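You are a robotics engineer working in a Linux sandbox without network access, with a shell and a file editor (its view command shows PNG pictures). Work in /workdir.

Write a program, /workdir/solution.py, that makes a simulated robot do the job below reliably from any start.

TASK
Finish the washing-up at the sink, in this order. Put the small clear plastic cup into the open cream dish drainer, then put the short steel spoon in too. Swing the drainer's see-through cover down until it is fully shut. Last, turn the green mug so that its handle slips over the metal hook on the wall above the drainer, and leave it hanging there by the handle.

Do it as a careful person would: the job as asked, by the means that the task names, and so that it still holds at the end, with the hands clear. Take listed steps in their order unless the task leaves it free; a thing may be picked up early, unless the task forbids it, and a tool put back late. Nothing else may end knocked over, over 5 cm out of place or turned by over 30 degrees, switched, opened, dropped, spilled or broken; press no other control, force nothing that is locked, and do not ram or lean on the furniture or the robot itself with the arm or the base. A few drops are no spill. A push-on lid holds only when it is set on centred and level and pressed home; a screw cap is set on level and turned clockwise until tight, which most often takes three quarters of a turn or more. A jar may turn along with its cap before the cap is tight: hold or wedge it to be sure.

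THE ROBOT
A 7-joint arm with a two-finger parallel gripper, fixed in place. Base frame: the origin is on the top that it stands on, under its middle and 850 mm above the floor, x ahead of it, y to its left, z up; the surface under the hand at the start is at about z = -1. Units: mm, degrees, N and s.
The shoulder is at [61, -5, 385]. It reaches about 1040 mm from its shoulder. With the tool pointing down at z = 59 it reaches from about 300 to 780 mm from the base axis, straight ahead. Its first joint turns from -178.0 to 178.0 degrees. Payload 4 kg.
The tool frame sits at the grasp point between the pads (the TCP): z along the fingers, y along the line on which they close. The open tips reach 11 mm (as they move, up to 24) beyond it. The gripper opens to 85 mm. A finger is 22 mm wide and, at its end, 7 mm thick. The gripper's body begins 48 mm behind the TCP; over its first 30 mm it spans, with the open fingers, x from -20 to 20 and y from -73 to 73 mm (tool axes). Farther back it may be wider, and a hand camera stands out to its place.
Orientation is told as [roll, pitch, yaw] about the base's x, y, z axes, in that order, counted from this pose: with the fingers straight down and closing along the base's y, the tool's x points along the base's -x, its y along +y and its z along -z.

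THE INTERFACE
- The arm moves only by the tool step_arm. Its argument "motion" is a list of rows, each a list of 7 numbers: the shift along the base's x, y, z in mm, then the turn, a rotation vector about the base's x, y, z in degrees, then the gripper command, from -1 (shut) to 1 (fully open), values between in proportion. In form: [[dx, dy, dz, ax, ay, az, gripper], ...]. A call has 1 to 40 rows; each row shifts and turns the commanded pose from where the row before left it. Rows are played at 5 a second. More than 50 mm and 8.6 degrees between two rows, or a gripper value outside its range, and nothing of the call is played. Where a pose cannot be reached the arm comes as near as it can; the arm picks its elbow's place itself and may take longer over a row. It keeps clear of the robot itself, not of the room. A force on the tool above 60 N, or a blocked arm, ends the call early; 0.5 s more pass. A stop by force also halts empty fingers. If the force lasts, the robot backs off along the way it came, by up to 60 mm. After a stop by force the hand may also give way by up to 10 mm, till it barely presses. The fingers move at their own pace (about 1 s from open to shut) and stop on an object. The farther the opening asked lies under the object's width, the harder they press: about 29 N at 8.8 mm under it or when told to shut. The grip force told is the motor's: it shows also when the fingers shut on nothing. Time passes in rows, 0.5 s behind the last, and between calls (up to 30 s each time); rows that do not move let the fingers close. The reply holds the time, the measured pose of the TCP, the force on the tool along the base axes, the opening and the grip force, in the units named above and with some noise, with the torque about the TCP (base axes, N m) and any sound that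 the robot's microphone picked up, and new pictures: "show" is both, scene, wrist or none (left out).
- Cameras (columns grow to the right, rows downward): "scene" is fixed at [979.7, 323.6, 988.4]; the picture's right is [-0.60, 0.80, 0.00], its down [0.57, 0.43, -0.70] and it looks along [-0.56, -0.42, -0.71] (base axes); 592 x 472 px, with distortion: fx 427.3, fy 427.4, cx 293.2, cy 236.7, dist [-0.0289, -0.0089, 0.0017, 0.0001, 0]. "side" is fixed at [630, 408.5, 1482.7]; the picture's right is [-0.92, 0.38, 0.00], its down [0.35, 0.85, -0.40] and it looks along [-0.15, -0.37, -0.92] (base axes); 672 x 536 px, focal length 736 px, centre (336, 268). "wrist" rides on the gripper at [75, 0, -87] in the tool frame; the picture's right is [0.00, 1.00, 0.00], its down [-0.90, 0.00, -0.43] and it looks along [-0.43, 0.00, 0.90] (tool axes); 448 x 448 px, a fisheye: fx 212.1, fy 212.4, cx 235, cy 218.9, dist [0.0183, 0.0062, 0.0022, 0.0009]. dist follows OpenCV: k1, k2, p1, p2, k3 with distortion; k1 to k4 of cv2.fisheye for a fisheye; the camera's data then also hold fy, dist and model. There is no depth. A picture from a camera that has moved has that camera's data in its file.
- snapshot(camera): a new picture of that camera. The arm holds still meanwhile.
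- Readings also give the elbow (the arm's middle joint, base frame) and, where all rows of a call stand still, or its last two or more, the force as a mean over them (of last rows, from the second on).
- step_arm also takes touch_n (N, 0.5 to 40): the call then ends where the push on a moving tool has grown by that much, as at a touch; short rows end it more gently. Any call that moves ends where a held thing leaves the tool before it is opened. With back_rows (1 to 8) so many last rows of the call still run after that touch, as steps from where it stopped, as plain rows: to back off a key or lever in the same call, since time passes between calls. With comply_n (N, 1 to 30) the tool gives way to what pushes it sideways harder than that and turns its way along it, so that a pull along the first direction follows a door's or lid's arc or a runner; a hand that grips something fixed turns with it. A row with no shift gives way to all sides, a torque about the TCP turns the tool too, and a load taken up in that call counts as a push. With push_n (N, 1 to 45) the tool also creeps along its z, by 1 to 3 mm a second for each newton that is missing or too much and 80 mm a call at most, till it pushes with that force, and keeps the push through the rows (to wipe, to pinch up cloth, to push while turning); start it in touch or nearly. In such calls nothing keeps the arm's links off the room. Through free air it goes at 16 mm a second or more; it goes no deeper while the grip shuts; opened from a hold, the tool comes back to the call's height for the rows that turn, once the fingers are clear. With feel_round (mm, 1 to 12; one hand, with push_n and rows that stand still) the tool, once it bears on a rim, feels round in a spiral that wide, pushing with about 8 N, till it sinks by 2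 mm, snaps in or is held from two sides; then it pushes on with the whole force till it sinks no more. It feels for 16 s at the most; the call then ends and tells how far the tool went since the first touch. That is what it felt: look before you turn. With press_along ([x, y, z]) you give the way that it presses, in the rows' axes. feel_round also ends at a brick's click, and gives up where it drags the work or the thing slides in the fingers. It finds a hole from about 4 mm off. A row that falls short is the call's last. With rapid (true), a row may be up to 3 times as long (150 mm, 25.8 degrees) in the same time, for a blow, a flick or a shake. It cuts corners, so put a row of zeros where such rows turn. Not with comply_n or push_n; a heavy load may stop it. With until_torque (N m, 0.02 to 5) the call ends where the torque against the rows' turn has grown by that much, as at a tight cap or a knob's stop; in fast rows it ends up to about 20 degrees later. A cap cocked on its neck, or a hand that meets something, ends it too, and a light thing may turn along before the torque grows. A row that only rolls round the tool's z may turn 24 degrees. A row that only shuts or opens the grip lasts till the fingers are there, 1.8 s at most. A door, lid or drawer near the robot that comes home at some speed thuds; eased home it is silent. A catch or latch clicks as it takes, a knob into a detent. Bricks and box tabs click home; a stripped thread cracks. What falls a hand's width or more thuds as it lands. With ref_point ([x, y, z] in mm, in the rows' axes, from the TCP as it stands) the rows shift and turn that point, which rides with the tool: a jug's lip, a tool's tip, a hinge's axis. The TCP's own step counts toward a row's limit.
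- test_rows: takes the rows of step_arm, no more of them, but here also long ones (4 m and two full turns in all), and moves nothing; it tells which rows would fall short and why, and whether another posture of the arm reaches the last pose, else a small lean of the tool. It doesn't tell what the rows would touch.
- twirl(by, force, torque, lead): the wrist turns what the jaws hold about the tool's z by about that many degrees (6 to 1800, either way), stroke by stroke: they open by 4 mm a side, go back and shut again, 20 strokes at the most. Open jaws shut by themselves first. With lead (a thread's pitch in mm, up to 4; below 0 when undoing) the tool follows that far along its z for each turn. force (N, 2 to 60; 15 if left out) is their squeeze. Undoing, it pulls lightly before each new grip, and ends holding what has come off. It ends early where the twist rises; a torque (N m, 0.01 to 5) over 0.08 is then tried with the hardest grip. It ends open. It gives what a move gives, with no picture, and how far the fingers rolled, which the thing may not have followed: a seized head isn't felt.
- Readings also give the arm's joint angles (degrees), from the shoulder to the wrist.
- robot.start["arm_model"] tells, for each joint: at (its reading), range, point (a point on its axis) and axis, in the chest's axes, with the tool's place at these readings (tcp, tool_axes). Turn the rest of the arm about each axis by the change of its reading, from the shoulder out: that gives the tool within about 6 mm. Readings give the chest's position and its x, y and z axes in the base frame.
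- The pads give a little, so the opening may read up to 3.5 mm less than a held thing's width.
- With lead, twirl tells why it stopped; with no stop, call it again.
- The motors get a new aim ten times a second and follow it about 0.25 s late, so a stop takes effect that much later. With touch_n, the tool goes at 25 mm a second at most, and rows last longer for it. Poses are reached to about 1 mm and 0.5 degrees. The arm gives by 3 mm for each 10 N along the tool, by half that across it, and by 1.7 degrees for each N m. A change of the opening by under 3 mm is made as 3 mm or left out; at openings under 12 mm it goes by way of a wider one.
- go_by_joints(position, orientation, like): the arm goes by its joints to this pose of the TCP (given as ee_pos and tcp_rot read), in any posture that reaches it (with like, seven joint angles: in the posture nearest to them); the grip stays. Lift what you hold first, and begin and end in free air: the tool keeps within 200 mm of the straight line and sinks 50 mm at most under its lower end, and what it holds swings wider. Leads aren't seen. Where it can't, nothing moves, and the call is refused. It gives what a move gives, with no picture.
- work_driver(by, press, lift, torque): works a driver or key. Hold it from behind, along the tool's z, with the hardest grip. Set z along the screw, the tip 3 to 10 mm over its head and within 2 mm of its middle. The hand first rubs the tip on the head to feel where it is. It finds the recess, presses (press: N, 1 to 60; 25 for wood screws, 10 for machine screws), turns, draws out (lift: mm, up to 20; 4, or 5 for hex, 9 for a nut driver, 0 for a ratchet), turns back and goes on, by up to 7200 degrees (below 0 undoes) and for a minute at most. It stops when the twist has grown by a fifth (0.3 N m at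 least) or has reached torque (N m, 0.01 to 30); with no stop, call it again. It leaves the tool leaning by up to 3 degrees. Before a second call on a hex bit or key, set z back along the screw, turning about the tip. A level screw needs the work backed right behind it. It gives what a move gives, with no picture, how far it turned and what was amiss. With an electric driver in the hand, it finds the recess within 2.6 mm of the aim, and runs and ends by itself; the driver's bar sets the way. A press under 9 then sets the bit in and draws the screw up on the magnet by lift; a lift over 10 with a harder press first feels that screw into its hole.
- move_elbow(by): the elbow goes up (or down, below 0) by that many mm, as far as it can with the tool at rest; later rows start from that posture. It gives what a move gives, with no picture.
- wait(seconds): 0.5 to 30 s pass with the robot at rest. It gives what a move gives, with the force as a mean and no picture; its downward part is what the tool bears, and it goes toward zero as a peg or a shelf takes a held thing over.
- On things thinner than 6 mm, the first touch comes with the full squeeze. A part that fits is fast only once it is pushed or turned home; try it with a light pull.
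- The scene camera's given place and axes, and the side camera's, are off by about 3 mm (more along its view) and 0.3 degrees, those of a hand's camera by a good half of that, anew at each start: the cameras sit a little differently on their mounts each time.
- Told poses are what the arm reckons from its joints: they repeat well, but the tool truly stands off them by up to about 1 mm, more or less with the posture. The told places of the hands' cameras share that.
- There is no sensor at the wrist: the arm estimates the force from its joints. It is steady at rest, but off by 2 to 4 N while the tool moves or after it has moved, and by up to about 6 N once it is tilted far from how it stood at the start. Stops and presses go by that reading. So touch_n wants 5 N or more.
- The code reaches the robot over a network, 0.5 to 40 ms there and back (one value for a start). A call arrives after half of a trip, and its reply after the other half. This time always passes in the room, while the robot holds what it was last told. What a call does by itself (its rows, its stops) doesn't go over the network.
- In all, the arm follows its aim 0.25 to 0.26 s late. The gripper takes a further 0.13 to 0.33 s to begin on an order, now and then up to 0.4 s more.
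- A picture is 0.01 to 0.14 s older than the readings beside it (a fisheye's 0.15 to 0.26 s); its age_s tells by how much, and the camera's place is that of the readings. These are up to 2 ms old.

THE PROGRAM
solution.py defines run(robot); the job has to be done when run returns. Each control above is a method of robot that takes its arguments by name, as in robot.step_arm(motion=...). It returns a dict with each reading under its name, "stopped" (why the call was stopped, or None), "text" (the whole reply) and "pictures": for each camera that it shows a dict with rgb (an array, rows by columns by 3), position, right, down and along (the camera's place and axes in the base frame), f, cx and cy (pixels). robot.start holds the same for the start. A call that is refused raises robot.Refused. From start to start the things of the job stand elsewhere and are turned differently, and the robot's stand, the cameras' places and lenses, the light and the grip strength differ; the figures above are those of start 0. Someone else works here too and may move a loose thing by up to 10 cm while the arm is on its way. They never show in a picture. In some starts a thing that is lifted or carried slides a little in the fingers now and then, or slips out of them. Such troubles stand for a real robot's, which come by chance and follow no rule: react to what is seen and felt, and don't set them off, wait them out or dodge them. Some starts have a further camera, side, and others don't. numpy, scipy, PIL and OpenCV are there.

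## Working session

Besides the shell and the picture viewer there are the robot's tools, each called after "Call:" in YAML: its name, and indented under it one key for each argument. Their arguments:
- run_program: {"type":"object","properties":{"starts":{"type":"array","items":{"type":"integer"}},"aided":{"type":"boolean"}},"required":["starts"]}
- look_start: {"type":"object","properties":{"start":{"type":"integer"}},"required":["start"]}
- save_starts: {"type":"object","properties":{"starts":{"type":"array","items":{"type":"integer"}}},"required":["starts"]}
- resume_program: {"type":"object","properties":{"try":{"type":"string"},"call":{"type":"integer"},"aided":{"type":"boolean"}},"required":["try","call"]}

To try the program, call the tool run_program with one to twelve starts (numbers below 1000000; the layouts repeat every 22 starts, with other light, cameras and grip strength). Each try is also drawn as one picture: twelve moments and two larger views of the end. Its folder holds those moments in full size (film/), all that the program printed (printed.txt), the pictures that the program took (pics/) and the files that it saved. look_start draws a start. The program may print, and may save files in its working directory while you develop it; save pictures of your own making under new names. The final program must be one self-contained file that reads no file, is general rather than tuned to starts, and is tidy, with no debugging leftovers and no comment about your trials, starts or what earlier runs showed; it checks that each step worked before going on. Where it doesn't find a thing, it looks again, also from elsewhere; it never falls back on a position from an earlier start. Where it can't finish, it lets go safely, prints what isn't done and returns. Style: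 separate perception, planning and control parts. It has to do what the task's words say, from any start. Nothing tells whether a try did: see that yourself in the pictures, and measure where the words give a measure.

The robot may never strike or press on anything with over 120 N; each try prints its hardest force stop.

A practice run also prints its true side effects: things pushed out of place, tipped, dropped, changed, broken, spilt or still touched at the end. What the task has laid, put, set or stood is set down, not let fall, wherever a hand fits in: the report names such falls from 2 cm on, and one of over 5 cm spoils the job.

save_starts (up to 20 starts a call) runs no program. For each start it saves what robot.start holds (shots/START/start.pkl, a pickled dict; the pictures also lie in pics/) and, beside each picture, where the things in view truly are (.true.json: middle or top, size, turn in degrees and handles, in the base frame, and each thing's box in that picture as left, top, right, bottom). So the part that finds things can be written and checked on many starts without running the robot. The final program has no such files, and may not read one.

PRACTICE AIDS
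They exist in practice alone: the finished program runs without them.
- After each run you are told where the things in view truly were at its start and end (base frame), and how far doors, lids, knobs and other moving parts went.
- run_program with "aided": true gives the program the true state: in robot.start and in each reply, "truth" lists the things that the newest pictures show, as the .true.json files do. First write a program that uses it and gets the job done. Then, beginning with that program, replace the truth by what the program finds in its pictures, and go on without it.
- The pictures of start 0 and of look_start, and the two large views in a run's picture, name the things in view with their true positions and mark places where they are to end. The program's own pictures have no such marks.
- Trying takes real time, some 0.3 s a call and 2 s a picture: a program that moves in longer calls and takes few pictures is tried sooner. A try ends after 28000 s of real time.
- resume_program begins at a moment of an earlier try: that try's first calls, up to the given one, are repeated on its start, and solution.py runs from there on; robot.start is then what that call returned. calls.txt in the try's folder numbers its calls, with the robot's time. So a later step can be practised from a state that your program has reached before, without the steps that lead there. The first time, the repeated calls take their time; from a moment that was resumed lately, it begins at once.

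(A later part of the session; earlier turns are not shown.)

```bash
cd /workdir && cat src/3_planning.py
```

```text
# ======================================================================================
# Planning
# ======================================================================================

class ArmModel:
    """Kinematics of the arm for whole batches of joint angles, and its outline as balls."""

    # (from joint, to joint, part of the way, radius) and (joint, offset along its axis, radius)
    LINK_BALLS = [(1, 3, .2, 58), (1, 3, .35, 50), (1, 3, .5, 48), (1, 3, .65, 50), (1, 3, .82, 58),
                  (3, 5, .2, 56), (3, 5, .35, 46), (3, 5, .5, 41), (3, 5, .65, 40), (3, 5, .82, 48),
                  (5, 6, .3, 48), (5, 6, .55, 40), (5, 6, .8, 40)]
    JOINT_BALLS = [(3, -28, 54), (3, 28, 54), (5, -22, 44), (5, 22, 44)]
    BACKWARD_LEAN = 22.0                        # the upper arm stays out of the room behind the shoulder

    def __init__(self, start):
        model = start["arm_model"]
        chest = shift(start["chest position"])
        chest[:3, :3] = np.transpose(start["chest axes"])
        self.at = np.array(model["at"])
        self.low, self.high = np.transpose(model["range"]).astype(float)
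        self.low[1] = -self.BACKWARD_LEAN
        self.points = apply(chest, model["point"])
        self.axes = unit(np.array(model["axis"]) @ chest[:3, :3].T)
        x, _, z = np.array(model["tool_axes"])
        self.home = chest @ frame(model["tcp"], z, x)

    def forward(self, joints):
        """Tool poses, joint points and joint axes for joints of shape (n, 7)."""
        count = len(joints)
        spins = np.radians(joints - self.at)[..., None] * self.axes
        turns = Rotation.from_rotvec(spins.reshape(-1, 3)).as_matrix().reshape(count, 7, 3, 3)
        motion = np.tile(np.eye(4), (count, 1, 1))
        points, axes = np.empty((2, count, 7, 3))
        for i in range(7):
            points[:, i] = motion[:, :3, :3] @ self.points[i] + motion[:, :3, 3]
            axes[:, i] = motion[:, :3, :3] @ self.axes[i]
            motion[:, :3, :3] = motion[:, :3, :3] @ turns[:, i]
            motion[:, :3, 3] = points[:, i] - motion[:, :3, :3] @ self.points[i]
        return motion @ self.home, points, axes

    def solve(self, joints, goal, rounds):
        """Least-motion steps towards the goal, as the robot takes them; gives joints and misses."""
        for done in range(rounds + 1):
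            tools, points, axes = self.forward(joints)
            spin = Rotation.from_matrix(goal[:3, :3] @ tools[:, :3, :3].transpose(0, 2, 1)).as_rotvec()
            error = np.hstack([(goal[:3, 3] - tools[:, :3, 3]) / 1000, 0.3 * spin])
            miss = 1000 * np.abs(error).max(1)
            if done == rounds or miss.max() < 0.2:
                return joints, miss
            effect = np.concatenate([np.cross(axes, tools[:, None, :3, 3] - points) / 1000, 0.3 * axes], 2)
            damped = effect.transpose(0, 2, 1) @ effect + 1e-4 * np.eye(6)
            step = (effect @ np.linalg.solve(damped, error[..., None]))[..., 0]
            step *= np.minimum(1, 0.5 / (np.abs(step).max(1, keepdims=True) + 1e-9))
            joints = np.clip(joints + np.degrees(step), self.low, self.high)

    def track(self, joints, poses):
        """Joint paths (n, poses, 7) that follow the poses from these joints, and their worst misses."""
        path, worst = [], np.zeros(len(joints))
        for pose in poses:
            joints, miss = self.solve(joints, pose, 3)
            path.append(joints)
            worst = np.maximum(worst, miss)
        return np.stack(path, 1), worst

    def slack(self, joints):
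        """Degrees left to the nearest joint limit; a stretched elbow counts as one."""
        low = self.low + 10 * (np.arange(7) == 3)
        return np.minimum(joints - low, self.high - joints).min(-1)

    def balls(self, joints, hand):
        """Centres (n, balls, 3) and radii of the arm's balls, followed by those of the hand."""
        tools, points, axes = self.forward(joints)
        centres = [points[:, a] + part * (points[:, b] - points[:, a]) for a, b, part, _ in self.LINK_BALLS]
        centres += [points[:, joint] + offset * axes[:, joint] for joint, offset, _ in self.JOINT_BALLS]
        carried = hand[:, :3] @ tools[:, :3, :3].transpose(0, 2, 1) + tools[:, None, :3, 3]
        radii = [ball[-1] for ball in self.LINK_BALLS + self.JOINT_BALLS]
        return np.concatenate([np.stack(centres, 1), carried], 1), np.r_[radii, hand[:, 3]]


def hand_balls(opening, fingers=True, load=()):
    """The hand as balls (x, y, z, radius) in the tool frame, with those of what it carries."""
    balls = [(0, 0, -135, 40), (0, 0, -105, 40), (-40, 0, -100, 25), (82, 0, -98, 21), (55, 0, -115, 14),
             (58, 0, -155, 22), (0, 0, -66, 22)]
    for side in (-1, 1):
        balls += [(58, 30 * side, -155, 22), (0, (42 + opening / 9) * side, -70, 22),
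                  (0, (opening / 2 + 13) * side, -34 - (FULL_OPENING - opening) / 12, 20)]
        if fingers:
            tip = FINGER_REACH - 13 * (opening / FULL_OPENING) ** 2
            balls += [(0, (opening / 2 + 3) * side, tip - depth, 11) for depth in (8, 28)]
    return np.array(balls + list(load), float)


def box(pose, low, high):
    """A box as (pose of its middle, half sizes)."""
    low, high = np.array(low, float), np.array(high, float)
    return pose @ shift((low + high) / 2), (high - low) / 2


def panels(pose, profile, half_width):
    """Thin boxes along a (y, z) profile that is drawn out along x."""
    boxes = []
    for a, b in zip(profile, profile[1:]):
        run = np.array([0.0, b[0] - a[0], b[1] - a[1]])
        boxes.append(box(pose @ frame((0, *a), run, X), (-half_width, -3, 0), (half_width, 3, np.linalg.norm(run))))
    return boxes


def drainer_boxes(drainer):
    """The tub with its ribs and fixed hood."""
    half, back, front, _ = TUB_RIM
    boxes = [box(drainer, (-half + 20, back + 20, 0), (half - 20, front - 20, TUB_FLOOR_Z)),
             box(drainer, (-5, -100, 0), (140, 155, 55))]
    boxes += panels(drainer, [(front - 35, 0), (front - 20, TUB_RIM_Z)], half - 25)
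    boxes += [box(drainer, (-half + 15, front - 18, TUB_RIM_Z - 14), (half - 15, front + 2, TUB_RIM_Z + 2)),
              box(drainer, (-half, back, 0), (half, back + 35, 210))]
    boxes += panels(drainer, [(back + 10, 200), (-100, 270), (0, 279)], 190)
    for side in (np.eye(4), np.diag([-1.0, 1, 1, 1])):
        boxes += [box(drainer @ side, (half - 32, back, 0), (half - 16, front - 25, TUB_RIM_Z)),
                  box(drainer @ side, (half - 18, back, TUB_RIM_Z - 14), (half + 2, front - 15, TUB_RIM_Z + 2)),
                  box(drainer @ side, (182, back + 10, TUB_RIM_Z), (191, 3, 275))]
    return boxes


def cover_boxes(drainer, angle):
    cover = drainer @ cover_pose(angle)
    boxes = panels(cover, COVER_PROFILE, 192) + [box(cover, TAB - np.divide(TAB_SIZE, 2), TAB + np.divide(TAB_SIZE, 2))]
    for x in (-192, 182):
        boxes += [box(cover, (x, 0, 128), (x + 10, 150, 270)), box(cover, (x, 150, 128), (x + 10, 210, 215))]
    return boxes


def kitchen_boxes(wall):
    """Counter, wall, hook and tap around a frame that lies on the counter under the hook's foot."""
    return [box(np.eye(4), (-2000, -2000, -100), (2000, 2000, COUNTER_Z)),
            box(wall, (-2000, -200, 0), (2000, 0, 2000)),
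            box(wall, (-4, 0, 482), (4, 46, 520)),
            box(wall, (285, 12, 0), (345, 102, 262)),
            box(wall, (305, 72, 200), (365, 224, 268))]


def stand_boxes():
    """The robot's own plate, first link and camera mast."""
    base = np.eye(4)
    return [box(base, (-95, -132, 0), (122, 215, 102)), box(base, (15, -45, 0), (105, 45, 300)),
            box(base, (-80, 145, 0), (-30, 195, 1000))]


class Space:
    """Boxes that the robot has to keep clear of."""

    def __init__(self, boxes):
        self.inverse = np.array([invert(pose) for pose, _ in boxes], np.float32)
        self.half = np.array([half for _, half in boxes], np.float32)

    def gaps(self, centres, radii):
        """Distance from each ball to the nearest box."""
        flat = np.ascontiguousarray(centres.reshape(-1, 3).T, np.float32)
        nearest = np.full(flat.shape[1], np.inf, np.float32)
        for inverse, half in zip(self.inverse, self.half):
            outside = np.abs(inverse[:3, :3] @ flat + inverse[:3, 3:]) - half[:, None]
            np.maximum(outside, 0, out=outside)
            np.minimum(nearest, np.einsum("ij,ij->j", outside, outside), out=nearest)
        return np.sqrt(nearest).reshape(centres.shape[:-1]) - radii


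@dataclass
class Plan:
    """A stretch of tool poses, with the grip (the tool in the thing's frame) and the thing's goal."""

    poses: list
    penalty: float = 0.0
    grip: np.ndarray = None
    goal: object = None
    score: float = 0.0
    joints: np.ndarray = None
    end: np.ndarray = None


class Planner:
    """Picks postures for stretches of tool motion, and finds joint paths between postures."""

    TRAVEL_WEIGHTS = np.array([1.0, 1.0, 0.7, 0.7, 0.45, 0.45, 0.25])
    TRAVEL_GAP = 35.0

    def __init__(self, model):
        self.model = model
        self.random = np.random.default_rng(0)

    def gaps(self, joints, space, hand):
        """Clearance of the arm and of the hand, for joints of any leading shape."""
        centres, radii = self.model.balls(joints.reshape(-1, 7), hand)
        gaps = space.gaps(centres, radii)
        shape = joints.shape[:-1]
        return gaps[:, :-len(hand)].min(1).reshape(shape), gaps[:, -len(hand):].min(1).reshape(shape)

    @classmethod
    def travel(cls, a, b):
        return np.linalg.norm((a - b) * cls.TRAVEL_WEIGHTS, axis=-1)

    def postures(self, pose, joints, count=80):
        """A spread of joint angles that put the tool at this pose."""
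        seeds = self.random.uniform(self.model.low, self.model.high, (count, 7)) * [.6, .6, .7, .8, .9, .8, .9]
        seeds[:count // 4] = joints + self.random.normal(0, 25, (count // 4, 7))
        seeds[0] = joints
        found, miss = self.model.solve(np.clip(seeds, self.model.low, self.model.high), pose, 30)
        return found[miss < 0.5]

    def rate(self, starts, poses, space, hand):
        """How well the tool can follow the poses from each posture (below 0 it cannot), and the last postures."""
        paths, miss = self.model.track(starts, subdivide(poses[:1] + poses, 25, 6))
        arm_gap, hand_gap = (gap.min(1) for gap in self.gaps(paths, space, hand))
        slack = self.model.slack(paths).min(1)
        wrist_bend = np.abs(paths[..., 5]).min(1)
        jump = np.abs(np.diff(paths, axis=1, prepend=paths[:, :1])).max((1, 2))
        score = (100 + np.minimum(arm_gap, 30) + np.minimum(arm_gap, 60) + 2 * np.minimum(hand_gap, 20)
                 + 2 * np.minimum(slack, 15) + 1.5 * np.minimum(wrist_bend, 30) - np.maximum(jump - 12, 0))
        fault = np.minimum.reduce([arm_gap - 15, hand_gap, slack - 2, wrist_bend - 10, 1.5 - miss, 30 - jump])
        return np.where(fault < 0, fault, score), paths[:, -1]

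    def hopeful(self, plans, space, hand):
        """The plans that keep the hand clear, the most promising first."""
        hopes = []
        for plan in plans:
            poses = np.array(plan.poses)
            poses = np.concatenate([poses, (poses[1:] + poses[:-1]) / 2])
            centres = hand[:, :3] @ poses[:, :3, :3].transpose(0, 2, 1) + poses[:, None, :3, 3]
            gap = space.gaps(centres, hand[:, 3]).min()
            if gap > 0:
                hopes.append((2 * min(gap, 20) - plan.penalty + self.random.uniform(0, 1), plan))
        return [plan for _, plan in sorted(hopes, key=lambda hope: -hope[0])]

    def feasible(self, plans, joints, space, hand, effort):
        """Yields the plans that the arm can follow, each with its score and its best first and last postures."""
        for plan in plans:
            starts = self.postures(plan.poses[0], joints)
            if len(starts):
                rating, ends = self.rate(starts, plan.poses, space, hand)
                score = np.where(rating > 0, rating - plan.penalty - effort * self.travel(starts, joints), -np.inf)
                if rating.max() > 0:
                    yield replace(plan, score=score.max(), joints=starts[score.argmax()], end=ends[score.argmax()])

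    @staticmethod
    def best(plans, among):
        plans = list(itertools.islice(plans, among))
        if not plans:
            raise Impasse("no clear way for the arm was found")
        return max(plans, key=lambda plan: plan.score)

    def choose(self, plans, joints, space, hand, among=8, effort=0.15):
        """The best among so many of the most promising plans that the arm can follow."""
        return self.best(self.feasible(self.hopeful(plans, space, hand), joints, space, hand, effort), among)

    def choose_with_sequel(self, plans, joints, space, hand, sequels, effort):
        """The plan that scores best together with the best of the plans that can follow it."""
        def scored_with_sequel(plans):
            for plan in plans:
                with contextlib.suppress(Impasse):
                    yield replace(plan, score=plan.score + self.choose(sequels(plan), plan.end, space, hand, 2, effort).score)

        plans = (plan for plan in self.hopeful(plans, space, hand) if self.hopeful(sequels(plan), space, hand))
        return self.best(scored_with_sequel(self.feasible(plans, joints, space, hand, 0.15)), 10)

    def way_out(self, joints, pose, space, hand):
        """The pose, straight back along the tool, from which the arm can travel."""
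        poses = [backed(pose, length) for length in range(0, 101, 20)]
        path = self.model.track(joints[None], poses)[0][0]
        return poses[np.minimum(np.minimum(*self.gaps(path, space, hand)), self.TRAVEL_GAP).argmax()]

    def route(self, start, goal, space, hand):
        """Joint waypoints from start to goal that keep clear (two trees grown until they meet)."""
        ends = np.array([start, goal])
        end_gaps = np.minimum(*self.gaps(ends, space, hand))

        def free_part(a, b):
            """How much of each straight piece from a to b is clear."""
            count = int(np.clip(self.travel(a, b).max() / 1.5, 4, 90))
            parts = np.arange(1, count + 1) / count
            joints = a[:, None] + parts[:, None] * (b - a)[:, None]
            near_ends = end_gaps - 2 + 0.8 * self.travel(joints[..., None, :], ends)
            clear = np.minimum(*self.gaps(joints, space, hand)) >= np.minimum(self.TRAVEL_GAP, near_ends.min(-1))
            return np.cumprod(clear, 1).sum(1) / count

        if free_part(ends[:1], ends[1:])[0] == 1:
            return [start, goal]
        return self.shorten(self.connect(ends, free_part), free_part)

    def connect(self, ends, free_part):
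        trees = [[[end]] for end in ends]
        for _ in range(60):
            for tree, end in zip(trees, ends):
                tips = np.array([branch[-1] for branch in tree])
                spread = self.random.uniform(3, 35, (40, 1)) / self.TRAVEL_WEIGHTS ** 0.5
                aims = tips[self.random.integers(len(tips), size=40)] + spread * self.random.normal(size=(40, 7))
                aims = np.clip(aims, self.model.low + 4, self.model.high - 4)
                nearest = self.travel(aims[:, None], tips).argmin(1)
                for index, aim, part in zip(nearest, aims, free_part(tips[nearest], aims)):
                    if part > 0.3:
                        tree.append(tree[index] + [tips[index] + part * (aim - tips[index])])
            first, second = (self.random.integers(len(tree), size=40) for tree in trees)
            second[:15] = 0
            a, b = (np.array([tree[i][-1] for i in picks]) for tree, picks in zip(trees, (first, second)))
            joined = [trees[0][i] + trees[1][k][::-1] for i, k, part in zip(first, second, free_part(a, b)) if part == 1]
            if joined:
                return min(joined, key=self.length)
        raise Impasse("no clear path for the arm was found")

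    def length(self, path):
        return self.travel(np.array(path[1:]), np.array(path[:-1])).sum() + 8 * len(path)

    def shorten(self, path, free_part):
        """Drops waypoints and draws the others in, as long as the path stays clear."""
        for _ in range(4):
            index = 1
            while index < len(path) - 1:
                before, here, after = path[index - 1:index + 2]
                if free_part(before[None], after[None])[0] == 1:
                    del path[index]
                    continue
                line = before + self.random.uniform(0, 1, (16, 1)) * (after - before)
                tries = here + self.random.uniform(0, 1, (16, 7)) * self.random.uniform(0.2, 1, (16, 1)) * (line - here)
                befores, afters = np.tile(before, (16, 1)), np.tile(after, (16, 1))
                clear = np.minimum(free_part(befores, tries), free_part(tries, afters)) == 1
                path[index] = min([here, *tries[clear]], key=lambda via: self.length([before, via, after]))
                index += 1
        return path
```

```bash
cd /workdir && cat src/3b_plans.py src/4_control.py
```

```text
HOVER = {"cup": 75.0, "spoon": 100.0, "mug": 75.0}
BALLS = {"cup": [(0, 0, 24, 30), (0, 0, 58, 40)],
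         "spoon": [(-55, 0, 4, 10), (-30, 0, 6, 10), (-5, 0, 8, 10), (30, 0, 8, 19), (52, 0, 8, 19)],
         "mug": [(0, 0, 22, 45), (0, 0, 56, 45), (60, 0, 28, 15), (60, 0, 57, 15)]}
BOUNDS = {"cup": ((-35, -35, 0), (35, 35, 82)), "mug": ((-35, -35, 0), (70, 35, 82))}


def obstacles(room, without=()):
    """The space that the room's things take up, but for the named ones."""
    boxes = drainer_boxes(room.drainer) + kitchen_boxes(room.hook) + stand_boxes()
    if "cover" not in without:
        for angle in (0, COVER_OPEN) if room.cover_angle is None else (room.cover_angle,):
            boxes += cover_boxes(room.drainer, angle)
    boxes += [box(thing.pose, *BOUNDS[name]) for name, thing in room.things.items() if name in BOUNDS and name not in without]
    return Space(boxes)


def in_goal(spot):
    """Whether a spot in the drainer's frame lies well on the flat part of its floor."""
    return -150 < spot[0] < -30 and -5 < spot[1] < 165


def carried_balls(grip, balls):
    """Balls of a held thing, from its own frame into the tool's."""
    balls = np.array(balls, float)
    balls[:, :3] = apply(invert(grip), balls[:, :3])
    return balls.tolist()


def rim_grip(radius, height, azimuth, side, lean=0.0, tilt=0.0):
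    """The tool pose, in a vessel's frame, that pinches its wall with one finger inside."""
    spot = np.array([radius, 0.0, height])
    return turn(Z, azimuth) @ turn(X, tilt, spot - 8 * Z) @ turn(Y, lean, spot) @ frame(spot, -Z, side * Y)


def view_pose(eye, target, up, pitch=20.0):
    """The tool pose that puts the camera at eye, with the target well above the fingers in its picture."""
    return frame(eye, np.subtract(target, eye), up) @ turn(Y, -pitch) @ invert(CAMERA_IN_TOOL)


def views_from_above(drainer, spot, unlike=None):
    """Plans for looking down on a spot in the drainer's frame, if need be from an eye well away from another."""
    plans = []
    for offset in itertools.product((0, -90, 90), (0, 80, 150), (0, 80)):
        target, eye = apply(drainer, [(*spot[:2], COUNTER_Z), np.add((*spot[:2], 278), offset)])
        penalty = 0.4 * np.linalg.norm(offset) + (0 if unlike is None else max(0, 80 - np.linalg.norm((eye - unlike)[:2])))
        plans += [Plan([view_pose(eye, target, heading(yaw))], penalty) for yaw in range(0, 360, 45)]
    return plans


def views_from(pose, eye, target):
    """Plans for looking at a target from an eye, both given in this frame, with the hand rolled any way."""
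    eye, target = apply(pose, [eye, target])
    level = frame(eye, target - eye, pose[:3, 0])
    return [Plan([view_pose(eye, target, (level @ turn(Z, roll))[:3, 0])]) for roll in range(0, 360, 45)]


def way_into_drainer(drainer, thing, grip, spot):
    """Poses of the tool that carry a thing from its place to above a spot in the drainer."""
    start = invert(drainer) @ thing.place
    inside = in_tub(start[:3, 3])
    low = inside and (thing.name == "cup" or distance(start, spot)[0] < 20)
    under_hood = start[1, 3] < 20
    height = start[2, 3] + (15 if under_hood else 55) if low else TUB_RIM_Z + 26
    yaws = bearing(start[:3, 0]) + np.array([0.1, 0.35, 0.6]) * wrap(bearing(spot[:3, 0]) - bearing(start[:3, 0]))
    x, y, crossing = start[0, 3], max(start[1, 3], 265), np.clip(start[0, 3], -110, 110)
    round_front = [standing(*stop, height, yaw) for *stop, yaw in zip((x, crossing, crossing / 2), (y, 265, 165), yaws)]
    stops = [raised(start, height - start[2, 3]), *([] if inside else round_front), raised(spot, height - spot[2, 3])]
    return [drainer @ stop @ thing.lie @ grip for stop in stops]


def stowing_plans(drainer, thing, grip, spot, penalty):
    """Going down on a thing and carrying it to above its spot; or only lifting it, to go on from there by the joints."""
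    pick = thing.pose @ grip
    poses = [backed(pick, HOVER[thing.name]), raised(pick, 14 * (thing.name == "spoon"))]
    poses += way_into_drainer(drainer, thing, grip, spot)
    return [Plan(poses, penalty, grip, spot), Plan(poses[:3], penalty + 90, grip, spot)]


def all_stowing_plans(drainer, thing, grips, spots):
    """Stowing plans for each grip with each spot; both come with their penalties."""
    return [plan for (grip, first), (spot, second) in itertools.product(grips, spots)
            for plan in stowing_plans(drainer, thing, grip, spot, first + second)]


def lowering_plans(drainer, thing, plan):
    """The way on from a stowing plan: down to just above the spot and back out."""
    low = drainer @ raised(plan.goal, 12) @ thing.lie @ plan.grip
    return [Plan([way_into_drainer(drainer, thing, plan.grip, plan.goal)[-1], low, backed(low, HOVER[thing.name])])]


def cup_plans(room, cup):
    """Plans for taking an upright cup by its wall and standing it at the back of the drainer, gripped from the front."""
    plans = []
    own_yaw = bearing((invert(room.drainer) @ cup.place)[:3, 0])
    endings = [(36, 120, 15, 0), (36, 30, -15, 10), (52, 90, 0, 30), (52, 120, 0, 30), (52, 60, -15, 40),
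               (36, 120, 30, 110), (36, 0, -30, 110)]
    for yaw, side, (depth, final, tilt, penalty) in itertools.product(range(0, 360, 15), (1, -1), endings):
        grip = rim_grip(CUP_TOP_R - 1, CUP_HEIGHT - 5, yaw - own_yaw, side, 8, tilt)
        spot = standing(-108, depth, TUB_FLOOR_Z, own_yaw + final - yaw)
        plans += stowing_plans(room.drainer, cup, grip, spot, penalty + 0.1 * abs(wrap(yaw - final)))
    return plans


def fallen_cup_plans(room, cup):
    """Plans for taking a cup that has fallen over round its girth, and laying it in the drainer as it lies."""
    if cup.rest == "lying":
        grips = [(turn(Z, lean) @ turn(Y, tilt, 30 * Z) @ frame((-abs(lean) / 4, 0, 30), X, side * Z), abs(lean) + abs(tilt - 9))
                 for lean, tilt, side in itertools.product((0, -15, 15, -30, 30), (9, -11, 29, -26, 44), (1, -1))]
    else:
        grips = [(turn(Z, yaw) @ turn(Y, tilt, 25 * Z) @ frame(25 * Z, Z, X), abs(tilt))
                 for yaw, tilt in itertools.product(range(0, 360, 30), (0, -20, 20))]
    own_yaw = bearing((invert(room.drainer) @ cup.place)[:3, 0])
    spots = [(standing(-88, 40, TUB_FLOOR_Z, own_yaw + spin), 0.2 * abs(spin)) for spin in range(-135, 181, 45)]
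    return all_stowing_plans(room.drainer, cup, grips, spots)


def spoon_plans(room, spoon):
    """Plans for taking the spoon by its neck and laying it where the drainer's floor is free, best in front of the cup."""
    places = [(x, y, yaw, 0.3 * np.hypot(x + 88, y - 122) + 0.15 * abs(yaw - 25))
              for x, y, yaw in itertools.product((-120, -88, -56), (38, 66, 94, 122, 140), range(-65, 91, 30))]
    spots = [(standing(x, y, TUB_FLOOR_Z, yaw + flip), penalty) for x, y, yaw, penalty in places for flip in (0, 180)]
    around = obstacles(room, ["spoon"])
    balls = np.array(BALLS["spoon"])
    spots = [(spot, penalty) for spot, penalty in spots
             if around.gaps(apply(room.drainer @ raised(spot, 20), balls[:, :3]), balls[:, 3]).min() > 0]
    if in_goal(room.spot(spoon)):
        spots.append((invert(room.drainer) @ spoon.place, -30))
    grips = [(turn(Y, tilt, (2, 0, 0)) @ frame((2, 0, FINGER_REACH), -Z, side * X), 2 * abs(tilt))
             for side in (1, -1) for tilt in (0, -15, 15, -25, 25, -35, 35)]
    return all_stowing_plans(room.drainer, spoon, grips, spots)


def cover_arc(drainer, grip, angle):
    """Poses of the tool that lead the tab from this angle to just above its seat."""
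    return [drainer @ cover_pose(a) @ grip for a in np.linspace(angle, 4, int(angle / 6) + 2)]


def cover_plans(drainer, angle):
    plans = []
    for skew, side in itertools.product((0, 15, 30, 45, -15), (1, -1)):
        grip = turn(Z, skew, TAB) @ frame(TAB + 21 * Y, -Y, side * X)
        arc = cover_arc(drainer, grip, angle)
        plans.append(Plan([backed(arc[0], 60)] + arc + [backed(arc[-1], 60)], abs(skew) * 0.3, grip))
    return plans


def pressing_plans(drainer, angle):
    """Plans for pressing the tab of a cover that stands ajar down with the shut fingers' tips."""
    tools = [turn(X, -tilt, TAB) @ frame(TAB + (FINGER_REACH + 2.5) * Z, -Z, side * X) for tilt in (20, 35) for side in (1, -1)]
    return [Plan([raised(drainer @ cover_pose(angle) @ tool, 25), raised(drainer @ tool, -3)]) for tool in tools]


def off_the_sink(room, mug):
    """The shift that takes the mug from the sink's edge as near to the drainer's side as there is room for it."""
    space, balls = obstacles(room, ["mug"]), np.array(BALLS["mug"])
    shifts = [shift(-length * room.drainer[:3, 0]) for length in np.arange(0, max(room.spot(mug)[0] - 235, 1), 4)]
    clear = [aside for aside in shifts
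             if min(space.gaps(apply(aside @ raised(mug.pose, z), balls[:, :3]), balls[:, 3]).min() for z in (50, 80)) > 4]
    return clear[-1] if clear else np.eye(4)


def mug_plans(room, mug):
    """Plans for pinching the mug's rim anywhere but at the handle and lifting it, best well away from the sink."""
    plans, aside = [], off_the_sink(room, mug)
    for azimuth, side, tilt in itertools.product(range(60, 301, 15), (1, -1), (0, -10, 10, -20, 20, -30, 30)):
        grip = rim_grip(MUG_R - 2, MUG_HEIGHT - 6, azimuth, side, 0, tilt)
        penalty = 0.6 * abs(tilt) + 0.2 * max(azimuth - 195, 75 - azimuth, 0)
        pick = mug.pose @ grip
        lifts = [(0, [raised(pick, 12), aside @ raised(pick, 25), aside @ raised(pick, 170)]), (70, [raised(pick, 60)])]
        plans += [Plan([backed(pick, HOVER["mug"]), pick] + lift, penalty + extra, grip) for extra, lift in lifts]
    return plans


def mug_on_hook(hook, out, height, along, swing, skew, pitch):
    """The mug lying mouth towards the robot, with a point of its handle's outer bar at (out, height).

    At swing 0 the handle points at the wall, at swing 90 it points up.
    """
    attitude = turn(Z, -skew) @ turn(Y, pitch) @ turn(X, -swing) @ frame((0, 0, 0), -X, -Y)
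    return hook @ shift(0, out, height) @ attitude @ shift(-67, 0, -along)


def hanging_plans(hook, grip):
    """Plans that bring the handle before the hook, over it and down on it, turn the mug down and draw back."""
    stages = [(85, 545, 45, 0), (27, 535, 45, 0), (27, 497, 45, 0)]
    stages += [(25, 495, 45 + swing / 10, swing) for swing in (15, 30, 45, 60)]
    plans = []
    for skew, pitch, penalty in ((20, 28, 0), (22, 35, 5), (25, 42, 12)):
        poses = [mug_on_hook(hook, *stage, skew, pitch) @ grip for stage in stages]
        plans.append(Plan(poses + [backed(poses[-1], 70)], penalty, grip, (skew, pitch)))
    return plans


@dataclass
class Handling:
    """How a thing in a certain rest is taken: its plans, and the fingers' opening on the way to it."""

    plans: object
    opening: float


HANDLING = {("cup", "upright"): Handling(cup_plans, 36), ("cup", "lying"): Handling(fallen_cup_plans, 76),
            ("cup", "inverted"): Handling(fallen_cup_plans, 80), ("spoon", "upright"): Handling(spoon_plans, 27),
            **{("mug", rest): Handling(mug_plans, 34) for rest in KINDS["mug"].rests}}
# ======================================================================================
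# Control
# ======================================================================================

TOOL_DOWN = np.diag([-1.0, 1.0, -1.0])
REFUSED = "refused a move"


class Arm:
    """Turns poses and joint paths into calls of the robot, and keeps its latest readings."""

    def __init__(self, robot):
        self.robot = robot
        self.model = ArmModel(robot.start)
        self.reply = robot.start
        self.aim = self.pose
        self.asked_opening = FULL_OPENING

    @property
    def pose(self):
        pose = shift(self.reply["ee_pos"])
        pose[:3, :3] = Rotation.from_euler("xyz", self.reply["tcp_rot"], degrees=True).as_matrix() @ TOOL_DOWN
        return pose

    @property
    def joints(self):
        return np.array(self.reply["joint angles"], float)

    @property
    def opening(self):
        return self.reply["gripper_width"]

    @property
    def balls(self):
        """The arm and the hand as rows of centres and radii."""
        hand = hand_balls(self.opening)
        balls = np.column_stack([part.squeeze() for part in self.model.balls(self.joints[None], hand)])
        balls[-len(hand):, :3] = apply(self.pose, hand[:, :3])
        return balls

    def drive(self, control, goal, **arguments):
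        """Calls one of the robot's controls that should take the tool to goal; gives the reason if it did not."""
        try:
            self.reply = control(**arguments)
        except self.robot.Refused:
            return REFUSED
        self.aim = self.pose if self.reply["stopped"] else goal
        return self.reply["stopped"]

    def play(self, poses, **options):
        """One row for each pose; gives the reason if the robot stopped early."""
        grip = 2 * self.asked_opening / FULL_OPENING - 1
        for first in range(0, len(poses), 40):
            batch = poses[first:first + 40]
            rows = [[*map(float, np.hstack(difference(a, b))), grip] for a, b in zip([self.aim] + batch, batch)]
            stop = self.drive(self.robot.step_arm, batch[-1], motion=rows, **options)
            if stop:
                return stop
        return None

    def move(self, poses, speed=150, turn_speed=35, **options):
        """Goes straight from pose to pose, setting off and arriving gently."""
        rows = subdivide([self.aim] + list(poses), speed / 5, turn_speed / 5)
        if len(rows) > 2 and "touch_n" not in options:
            halves = [subdivide([a, b], *(np.array(distance(a, b)) / 1.9 + 1e-6))
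                      for a, b in ((self.aim, rows[0]), (rows[-2], rows[-1]))]
            rows = halves[0] + rows[1:-1] + halves[1]
        return self.play(rows, **options)

    def grip(self, opening):
        self.asked_opening = opening
        return self.play([self.aim])

    def hop(self, joints):
        """Goes by the joints to this posture, or to one a little short of it if the robot refuses."""
        for nearby in joints + np.outer([0, 0.04, 0.08, 0.15], self.joints - joints):
            pose = self.model.forward(nearby[None])[0][0]
            angles = Rotation.from_matrix(pose[:3, :3] @ TOOL_DOWN).as_euler("xyz", degrees=True)
            stop = self.drive(self.robot.go_by_joints, pose, position=pose[:3, 3].tolist(),
                              orientation=angles.tolist(), like=nearby.tolist())
            if stop != REFUSED:
                return stop or ("took another posture" if Planner.travel(nearby, self.joints) > 25 else None)
        return REFUSED

    def follow(self, route):
        """Goes along straight pieces between the joint waypoints."""
        for a, b in zip(route, route[1:]):
            for joints in np.linspace(a, b, int(np.ceil(Planner.travel(a, b) / 45)) + 1)[1:]:
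                stop = self.hop(joints)
                if stop == REFUSED:
                    stop = self.hop((self.joints + joints) / 2) or self.hop(joints)
                if stop:
                    return stop
        return None

    def look(self, cameras=("wrist",)):
        """A view from each of these cameras, once the arm has been at rest for longer than their pictures lag."""
        self.reply = self.robot.wait(seconds=0.5)
        return [View(self.robot.snapshot(camera=camera)["pictures"][camera], self.balls) for camera in cameras]
```

```bash
cd /workdir && cat src/5_task.py; cat dev/debug.py
```

```text
# ======================================================================================
# The job
# ======================================================================================

STOWED = ("cup", "spoon")
LOOKOUTS = [(130, 300), (260, 130), (-70, 60), (-80, 310), (-260, 120)]
HOOK_EYES = [(-130, 130, 560), (-10, 170, 540), (-100, 190, 610)]
THREADING_SHIFTS = [(0, 0, 0), (0, -5, 0), (0, 5, 0), (-8, 0, 0), (8, 0, 0)]
EMPTY_GRIP = 1.2
SHUT_ANGLE = 1.3


@dataclass
class Load:
    """What the hand holds: the thing as it lay, the plan it was taken by, and the posture above its old place."""

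    thing: Thing
    plan: Plan
    lifted: np.ndarray = None


class Job:
    """Does the steps with the arm, by what the cameras show of the room."""

    def __init__(self, robot):
        self.arm = Arm(robot)
        self.planner = Planner(self.arm.model)
        self.room = Room()
        self.first_pictures = robot.start["pictures"]
        self.load = None
        self.troubles = []

    # ---- Moving ----------------------------------------------------------------------

    def hand(self):
        carried = carried_balls(self.load.plan.grip, BALLS[self.load.thing.name]) if self.load else ()
        return hand_balls(self.arm.opening, load=carried)

    def check(self, stop=None):
        """Raises if the hand has lost its load, or if a move that should have run freely was stopped."""
        if self.load and self.arm.opening < EMPTY_GRIP:
            thing, grip = self.load.thing, self.load.plan.grip
            below = shift(*(self.arm.pose @ invert(grip))[:2, 3], COUNTER_Z)
            self.room.things[thing.name], self.load = Thing(thing.name, "upright", below, 0.0), None
            raise Trouble(f"the {thing.name} slipped out of the fingers")
        if stop:
            raise Trouble(f"the arm {stop}")

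    def go(self, joints):
        if Planner.travel(joints, self.arm.joints) > 3:
            self.check(self.arm.follow(self.planner.route(self.arm.joints, joints, obstacles(self.room), self.hand())))

    def set_down(self, depth):
        """Lowers the load till it is borne, by this depth at the most, and lets go of it."""
        self.arm.move([raised(self.arm.aim, -depth)], 15 if depth < 50 else 25, touch_n=5)
        self.check()
        thing, grip = self.load.thing, self.load.plan.grip
        self.arm.grip(HANDLING[thing.name, thing.rest].opening)
        self.room.things[thing.name] = replace(thing, place=self.arm.pose @ invert(thing.lie @ grip))
        self.load = None

    def free_hand(self):
        """Sets down whatever the hand holds, where it came from if possible, and draws back."""
        if self.load and self.load.lifted is not None:
            with contextlib.suppress(Trouble):
                self.go(self.load.lifted)
        if self.load:
            with contextlib.suppress(Trouble):
                self.set_down(self.arm.aim[2, 3])
        if self.arm.asked_opening == 0:
            self.arm.grip(20)
        if self.room.hook is not None:
            self.arm.move([self.planner.way_out(self.arm.joints, self.arm.aim, obstacles(self.room), self.hand())], 60)

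    def persist(self, step):
        """Tries a step till it works, freeing the hand after each mishap."""
        self.troubles, self.room.doubts = [], []
        while len(self.troubles) < 9 and sum(isinstance(trouble, Impasse) for trouble in self.troubles) < 2:
            try:
                return step()
            except Trouble as trouble:
                print("Mishap:", trouble)
                self.troubles.append(trouble)
                self.free_hand()
        raise self.troubles[-1]

    # ---- Looking ---------------------------------------------------------------------

    def look_from(self, plans):
        self.go(self.planner.choose(plans, self.arm.joints, obstacles(self.room), self.hand(), 5).joints)
        view, = self.arm.look()
        view.drainer = self.room.watch_drainer(view)
        return view

    def get_bearings(self):
        """Finds the drainer, its open cover and the hook; looks again with the hand elsewhere if one is missing."""
        room = self.room
        views = [View(picture, self.arm.balls) for picture in self.first_pictures.values()]
        for side in (1, -1, -1, 1):
            room.take_overview(views)
            if room.hook is not None and room.cover_angle is not None:
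                return
            self.arm.move([turn(Z, 10 * side) @ raised(self.arm.aim, 30)], 60, 15)
            views = self.arm.look(self.first_pictures)
        raise Impasse("the drainer with its open cover and the hook were not found")

    def look_round(self, name):
        """Looks for a thing where it was last known to be, then all round the drainer."""
        room, spots = self.room, LOOKOUTS
        if name in room.things:
            last = room.spot(room.things[name])[:2]
            spots = [last] + sorted(LOOKOUTS, key=lambda spot: np.linalg.norm(spot - last))
        for spot in spots:
            with contextlib.suppress(Impasse):
                views = [self.look_from(views_from_above(room.drainer, spot))]
                thing = room.find(views, name, ["upright"])
                if not thing:
                    views.append(self.look_from(views_from_above(room.drainer, spot, views[0].eye)))
                    thing = room.find(views, name, KINDS[name].rests, 0.8)
                if thing:
                    return thing
        return None

    def locate(self, name):
        """Finds a thing; a doubted find counts only if there is no other."""
        thing = self.look_round(name)
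        if not thing and self.room.doubts:
            self.room.doubts.clear()
            thing = self.look_round(name)
        if not thing:
            raise Impasse(f"the {name} was not found")
        self.room.things[name] = thing
        return thing

    # ---- Cup and spoon ---------------------------------------------------------------

    def take(self, name, sequels, effort):
        """Finds a thing and grips it in a way that also suits the best of the plans that follow."""
        arm, room = self.arm, self.room
        thing = self.locate(name)
        if thing.score < 1.3 * KINDS[name].sure:
            room.doubts.append(thing)
        handling = HANDLING[name, thing.rest]
        plan = self.planner.choose_with_sequel(handling.plans(room, thing), arm.joints, obstacles(room, [name]),
                                               hand_balls(handling.opening), lambda plan: sequels(thing, plan), effort)
        arm.grip(handling.opening)
        self.go(plan.joints)
        thing = track_thing(arm.look()[0], thing, 9)
        if not thing:
            raise Trouble(f"the {name} is no longer where it was seen")
        room.things[name] = thing
        pick = thing.pose @ plan.grip
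        self.check(arm.move([backed(pick, 45)], 80))
        if name == "spoon":
            self.check(arm.move([raised(pick, 10)], 25, touch_n=6))
            arm.move([raised(pick, -8)], 15, touch_n=5)
        else:
            self.check(arm.move([pick], 25, touch_n=6))
        arm.grip(0)
        if arm.opening < EMPTY_GRIP:
            raise Trouble(f"the fingers missed the {name}")
        room.doubts.clear()
        self.load = Load(room.things.pop(name), plan)

    def lift(self, poses):
        self.check(self.arm.move(poses, 100))
        self.load.lifted = self.arm.joints

    def review(self, names):
        """Sees where these things, which have been put into the drainer, are by now."""
        room = self.room
        view = self.look_from(views_from_above(room.drainer, (-80, 70)))
        for name in names:
            with contextlib.suppress(Impasse):
                room.things[name] = track_thing(view, room.things[name], 15) or self.locate(name)

    def in_place(self, name):
        return in_goal(self.room.spot(self.room.things[name]))

    def put_in(self, name):
        arm, room = self.arm, self.room
        if self.troubles and name == "spoon":
            self.review(["cup"])
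        self.take(name, lambda thing, plan: lowering_plans(room.drainer, thing, plan), 0.6)
        thing, plan = self.load.thing, self.load.plan
        way = way_into_drainer(room.drainer, thing, plan.grip, plan.goal)
        self.lift(way[:1])
        self.check(arm.move(way[1:len(plan.poses) - 2]))
        lowering = self.planner.choose(lowering_plans(room.drainer, thing, plan), arm.joints, obstacles(room),
                                       hand_balls(arm.opening), 1, 0.6)
        self.go(lowering.joints)
        self.check(arm.move(lowering.poses[:2], 25, touch_n=8))
        self.set_down(26)
        self.check(arm.move([backed(arm.aim, HOVER[name])], 100))
        placed = replace(thing, place=room.drainer @ plan.goal)
        room.things[name] = track_thing(arm.look()[0], placed, 21) or self.locate(name)
        if not self.in_place(name):
            raise Trouble(f"the {name} did not stay where it was put")

    def stow(self, name):
        """Puts a thing into the drainer; one that lies in there but cannot be taken again is left as it is."""
        try:
            self.persist(lambda: self.put_in(name))
        except Trouble as trouble:
            if name not in self.room.things or not in_tub(self.room.spot(self.room.things[name])):
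                raise
            print(f"The {name} went into the drainer, but may not have been set down properly: {trouble}")

    def put_back(self):
        """If the cup or the spoon has been moved since, puts them in again from that one on."""
        with contextlib.suppress(Trouble):
            self.persist(lambda: self.review(STOWED))
        for name in itertools.dropwhile(self.in_place, STOWED):
            self.stow(name)

    # ---- Cover -----------------------------------------------------------------------

    def swing_cover(self):
        """Leads the cover down by its tab, then lets the tab ride down between the loosened fingers."""
        arm, room = self.arm, self.room
        plan = self.planner.choose(cover_plans(room.drainer, room.cover_angle - 0.5), arm.joints,
                                   obstacles(room, ["cover"]), hand_balls(30, False), 10)
        self.go(plan.joints)
        view, = arm.look()
        angle, score = find_open_cover(view, room.watch_drainer(view))
        if score > 0.42 and abs(angle - room.cover_angle) > 5:
            room.cover_angle = angle
            raise Trouble("the cover is no longer where it was seen")
        arc = cover_arc(room.drainer, plan.grip, room.cover_angle - 0.5)
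        room.cover_angle = None
        try:
            self.check(arm.move(arc[:1], 25, touch_n=6))
            arm.grip(0)
            if arm.opening < EMPTY_GRIP:
                raise Trouble("the fingers missed the cover's tab")
            self.check(arm.move(arc[1:], 100, 25))
            arm.grip(16)
            seat = arm.aim[2, 3] - 21
            for _ in range(4):
                arm.move([raised(arm.aim, seat - arm.aim[2, 3])], 10, touch_n=5)
                if arm.pose[2, 3] < seat + 5:
                    break
                arm.move([raised(arm.pose, 2), shift(4 * room.drainer[:3, 1] + 2 * Z) @ arm.pose], 20)
            arm.move([raised(arm.pose, 2)], 20)
            room.cover_angle = 0.0
        finally:
            arm.grip(max(arm.asked_opening, 16))
            arm.move([backed(arm.aim, 60)], 60)

    def press_cover(self):
        arm, room = self.arm, self.room
        arm.grip(0)
        plan = self.planner.choose(pressing_plans(room.drainer, room.cover_angle), arm.joints,
                                   obstacles(room, ["cover"]), hand_balls(0, False))
        self.go(plan.joints)
        arm.move(plan.poses[1:], 15, touch_n=12)
        self.check(arm.move(plan.poses[:1], 60))

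    def shut_cover(self):
        arm, room = self.arm, self.room
        arm.grip(35)
        if room.cover_angle is None:
            room.take_overview(arm.look(self.first_pictures))
        if room.cover_angle is not None and room.cover_angle >= 20:
            self.look_from(views_from(room.drainer, (-30, 270, 420), (0, 40, 280)))
            self.swing_cover()
        elif room.cover_angle:
            self.press_cover()
        arm.grip(35)
        for eye in ((0, 240, 350), (-60, 270, 330)):
            view = self.look_from(views_from(room.drainer, eye, (0, 180, 130)))
            angle, score = find_low_cover(view, view.drainer)
            if score > 0.18 and angle <= SHUT_ANGLE:
                room.cover_angle = 0.0
                return
        room.cover_angle = angle if score > 0.18 else None
        raise Trouble("the cover is not seen to be shut")

    # ---- Mug -------------------------------------------------------------------------

    def look_at_hook(self, eye):
        return self.look_from(views_from(self.room.hook, eye, (0, 20, 520)))

    def measure_hook(self, first_view):
        views = [first_view]
        for eye in HOOK_EYES[1:]:
            views.append(self.look_at_hook(eye))
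            rough, _ = best_fit([refine_hook(views[-1:], self.room.hook), find_hook(views[-1], self.room.drainer)])
            hook, score = refine_hook(views, rough)
            if score > 0.33:
                self.room.hook = hook
                return
        raise Trouble("the hook is not seen from close by")

    def present_mug(self, hook):
        """Brings the mug before the hook, sees how it sits in the fingers, and gives the poses for hanging it."""
        arm = self.arm
        for effort in (0.2, 1.0):
            plan = self.planner.choose(hanging_plans(hook, self.load.plan.grip), arm.joints, obstacles(self.room),
                                       hand_balls(24), 3, effort)
            self.go(plan.joints)
            if effort < 1:
                grip = find_mug_grip(arm.look()[0], arm.pose, self.load.plan.grip)
                self.load.plan = self.load.plan if grip is None else replace(self.load.plan, grip=grip)
        return plan.poses

    def thread(self, before, above, seated):
        """Lowers the handle over the hook's tip; tells whether a light pull finds it caught, else goes back."""
        arm = self.arm
        self.check(arm.move([before], 50))
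        if not arm.move([above], 25, touch_n=6):
            arm.move([seated], 20, touch_n=6)
        self.check()
        if distance(arm.pose, seated)[0] < 10:
            seated = arm.aim
            caught = arm.move([shift(24 * self.room.hook[:3, 1]) @ seated], 12, touch_n=5)
            self.check()
            if caught:
                self.check(arm.move([seated], 25))
                return True
        arm.move([raised(arm.aim, above[2, 3] - arm.aim[2, 3])], 25, touch_n=10)
        self.check(arm.move([before], 50))
        return False

    def hang_mug(self):
        arm, room = self.arm, self.room
        view = self.look_at_hook(HOOK_EYES[0])
        if mug_hangs(view, room.hook):
            return
        self.measure_hook(view)
        self.take("mug", lambda thing, plan: hanging_plans(room.hook, plan.grip), 0.2)
        moved = arm.aim @ invert(self.load.plan.poses[1])
        self.lift([moved @ pose for pose in self.load.plan.poses[2:]])
        for offset in THREADING_SHIFTS:
            poses = self.present_mug(room.hook @ shift(offset))
            if self.thread(*poses[:3]):
                break
        else:
            raise Trouble("the mug's handle did not catch on the hook")
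        arm.move(poses[3:-1], 40, 15, touch_n=10)
        arm.grip(28)
        room.things["mug"], self.load = Thing("mug", "upright", room.hook @ shift(0, 45, 400), 0.0), None
        self.check(arm.move([backed(arm.aim, 70)], 40))
        if not any(mug_hangs(self.look_at_hook(eye), room.hook) for eye in ((-110, 220, 520), (-40, 260, 500))):
            raise Trouble("the mug is not seen to hang on the hook")


def run(robot):
    job = Job(robot)
    steps = {"putting the cup into the drainer": lambda: job.stow("cup"),
             "putting the spoon into the drainer": lambda: job.stow("spoon"),
             "making sure that both are in": job.put_back,
             "shutting the cover": lambda: job.persist(job.shut_cover),
             "hanging up the mug": lambda: job.persist(job.hang_mug)}
    try:
        job.get_bearings()
        for name, step in list(steps.items()):
            step()
            del steps[name]
    except Trouble as trouble:
        print(f"Stopped, as {trouble}. Not done: {', '.join(steps)}.")
    else:
        print("Done: cup and spoon are in the drainer, its cover is shut and the mug hangs on the hook.")


import pickle, sys, time, traceback
np.set_printoptions(precision=1,suppress=True,linewidth=220)
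class Spy:
    def __init__(s,robot):
        s._r=robot; s.start=robot.start; s.Refused=robot.Refused; s.log=[]; s.n=0; s.last=robot.start; s.calls=[]
    def where(s):
        f=sys._getframe(2); out=[]
        while f:
            if isinstance(f.f_locals.get('self'),Job) and f.f_code.co_name not in ('persist','<lambda>','go','check','stow','<genexpr>','wrapped'):
                out.append(f.f_code.co_name+(':'+f.f_locals['name'] if f.f_code.co_name=='put_in' else ''))
            f=f.f_back
        return '.'.join(out[::-1])
    def __getattr__(s,name):
        f=getattr(s._r,name)
        def g(**kw):
            s.n+=1; tag=s.where()
            try: r=f(**kw)
            except s.Refused as e:
                print('#',s.n,name,'REFUSED',str(e)[:40],s.last['joint angles'],s.last['ee_pos'],np.round(kw.get('like',0)),np.round(kw.get('position',0))); raise
            if name=='snapshot':
                s.log.append(dict(n=s.n,tag=tag,cam=kw['camera'],pic=r['pictures'][kw['camera']],ee=s.last['ee_pos'],rot=s.last['tcp_rot'],q=s.last['joint angles'],w=s.last['gripper_width'],truth=r.get('truth'),drainer=JOB.room.drainer,hook=JOB.room.hook))
                print(f"# {s.n} t{s.last['time_s']:.0f} pic {len(s.log)-1} {tag} w{s.last['gripper_width']}")
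            elif 'ee_pos' in r:
                s.last=r; s.calls.append((s.n,name,tag,kw,{k:v for k,v in r.items() if k not in ('pictures','truth')}))
                known=('time_s','ee_pos','tcp_rot','wrist_f','wrist_t','gripper_w','grasp_f','joint','elbow','chest','stops so','hardest press','mean force')
                extra=[l for l in r['text'].split('\n') if not l.startswith(known) and 'as much as was asked' not in l]
                if extra or 'touch_n' in kw:
                    D=JOB.room.drainer
                    print(f"# {s.n} t{r['time_s']:.0f} {name[:4]} {tag} D",apply(invert(D),r['ee_pos']) if D is not None else '','F',r['wrist_force'],'w',r['gripper_width'],[e[:80] for e in extra] if extra else ('touched' if r['stopped'] else 'free'))
            return r
        return g
def show(v):
    D=JOB.room.drainer
    if isinstance(v,Thing): return f'{v.rest} {v.score:.2f} {apply(invert(D),v.place[:3,3])} yaw {bearing((invert(D)@v.place)[:3,0]):.0f}'
    if isinstance(v,Plan): return f'n{len(v.poses)} score {v.score:.0f} pen {v.penalty:.0f} q {v.joints.round().astype(int)}'+(f' grip {v.grip[:3,3]} {v.grip[:3,2]}' if v.grip is not None else '')+(f' goal {v.goal[:2,3]} {bearing(v.goal[:3,0]):.0f}' if isinstance(v.goal,np.ndarray) else f' {v.goal or ""}')
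    if isinstance(v,tuple): return ' '.join(map(show,v))
    if isinstance(v,np.ndarray) and v.shape==(4,4): return f'{v[:3,3]} {bearing(v[:3,0]):.1f}'
    if isinstance(v,(float,np.floating)): return f'{v:.2f}'
    return str(v)
def traced(f,quiet=lambda *a:False):
    def wrapped(*a,**k):
        t=time.process_time(); v=f(*a,**k)
        if JOB.room.drainer is not None and not quiet(*a) and 'scored_with_sequel' not in [x.name for x in traceback.extract_stack()]: print('    ',f.__name__,*[x for x in a if isinstance(x,str)],show(v),'(%.1fs)'%(time.process_time()-t))
        return v
    return wrapped
for _n in ('find_thing','track_thing','find_mug_grip','mug_hangs','find_open_cover','find_low_cover','refine_hook','find_hook'): globals()[_n]=traced(globals()[_n])
Planner.choose=traced(Planner.choose,lambda s,plans,*a:len(plans[0].poses)==1); Planner.choose_with_sequel=traced(Planner.choose_with_sequel)
_init=Job.__init__
def _keep(self,robot):
    global JOB; JOB=self; _init(self,robot)
Job.__init__=_keep
_watch=Room.watch_drainer
def _w(self,view):
    before=self.drainer; ok=_watch(self,view)
    if ok is not before: print('     drainer',show(self.drainer),'moved',show(invert(before)@self.drainer))
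    return ok
Room.watch_drainer=_w
_run=run
WRAP=lambda robot:robot
def run(robot):
    spy=Spy(WRAP(robot))
    try:
        with open('debug.txt','w',buffering=1) as f, contextlib.redirect_stdout(f):
            try: _run(spy)
            except Exception: traceback.print_exc(file=f)
            print('end t',spy.last['time_s'],'drainer',show(JOB.room.drainer))
    finally:
        for l in open('debug.txt'):
            if not l.startswith(('#','   ')): print(l.rstrip()[:110])
        pickle.dump(spy.log,open('log.pkl','wb')); pickle.dump(spy.calls,open('calls.pkl','wb'))
```

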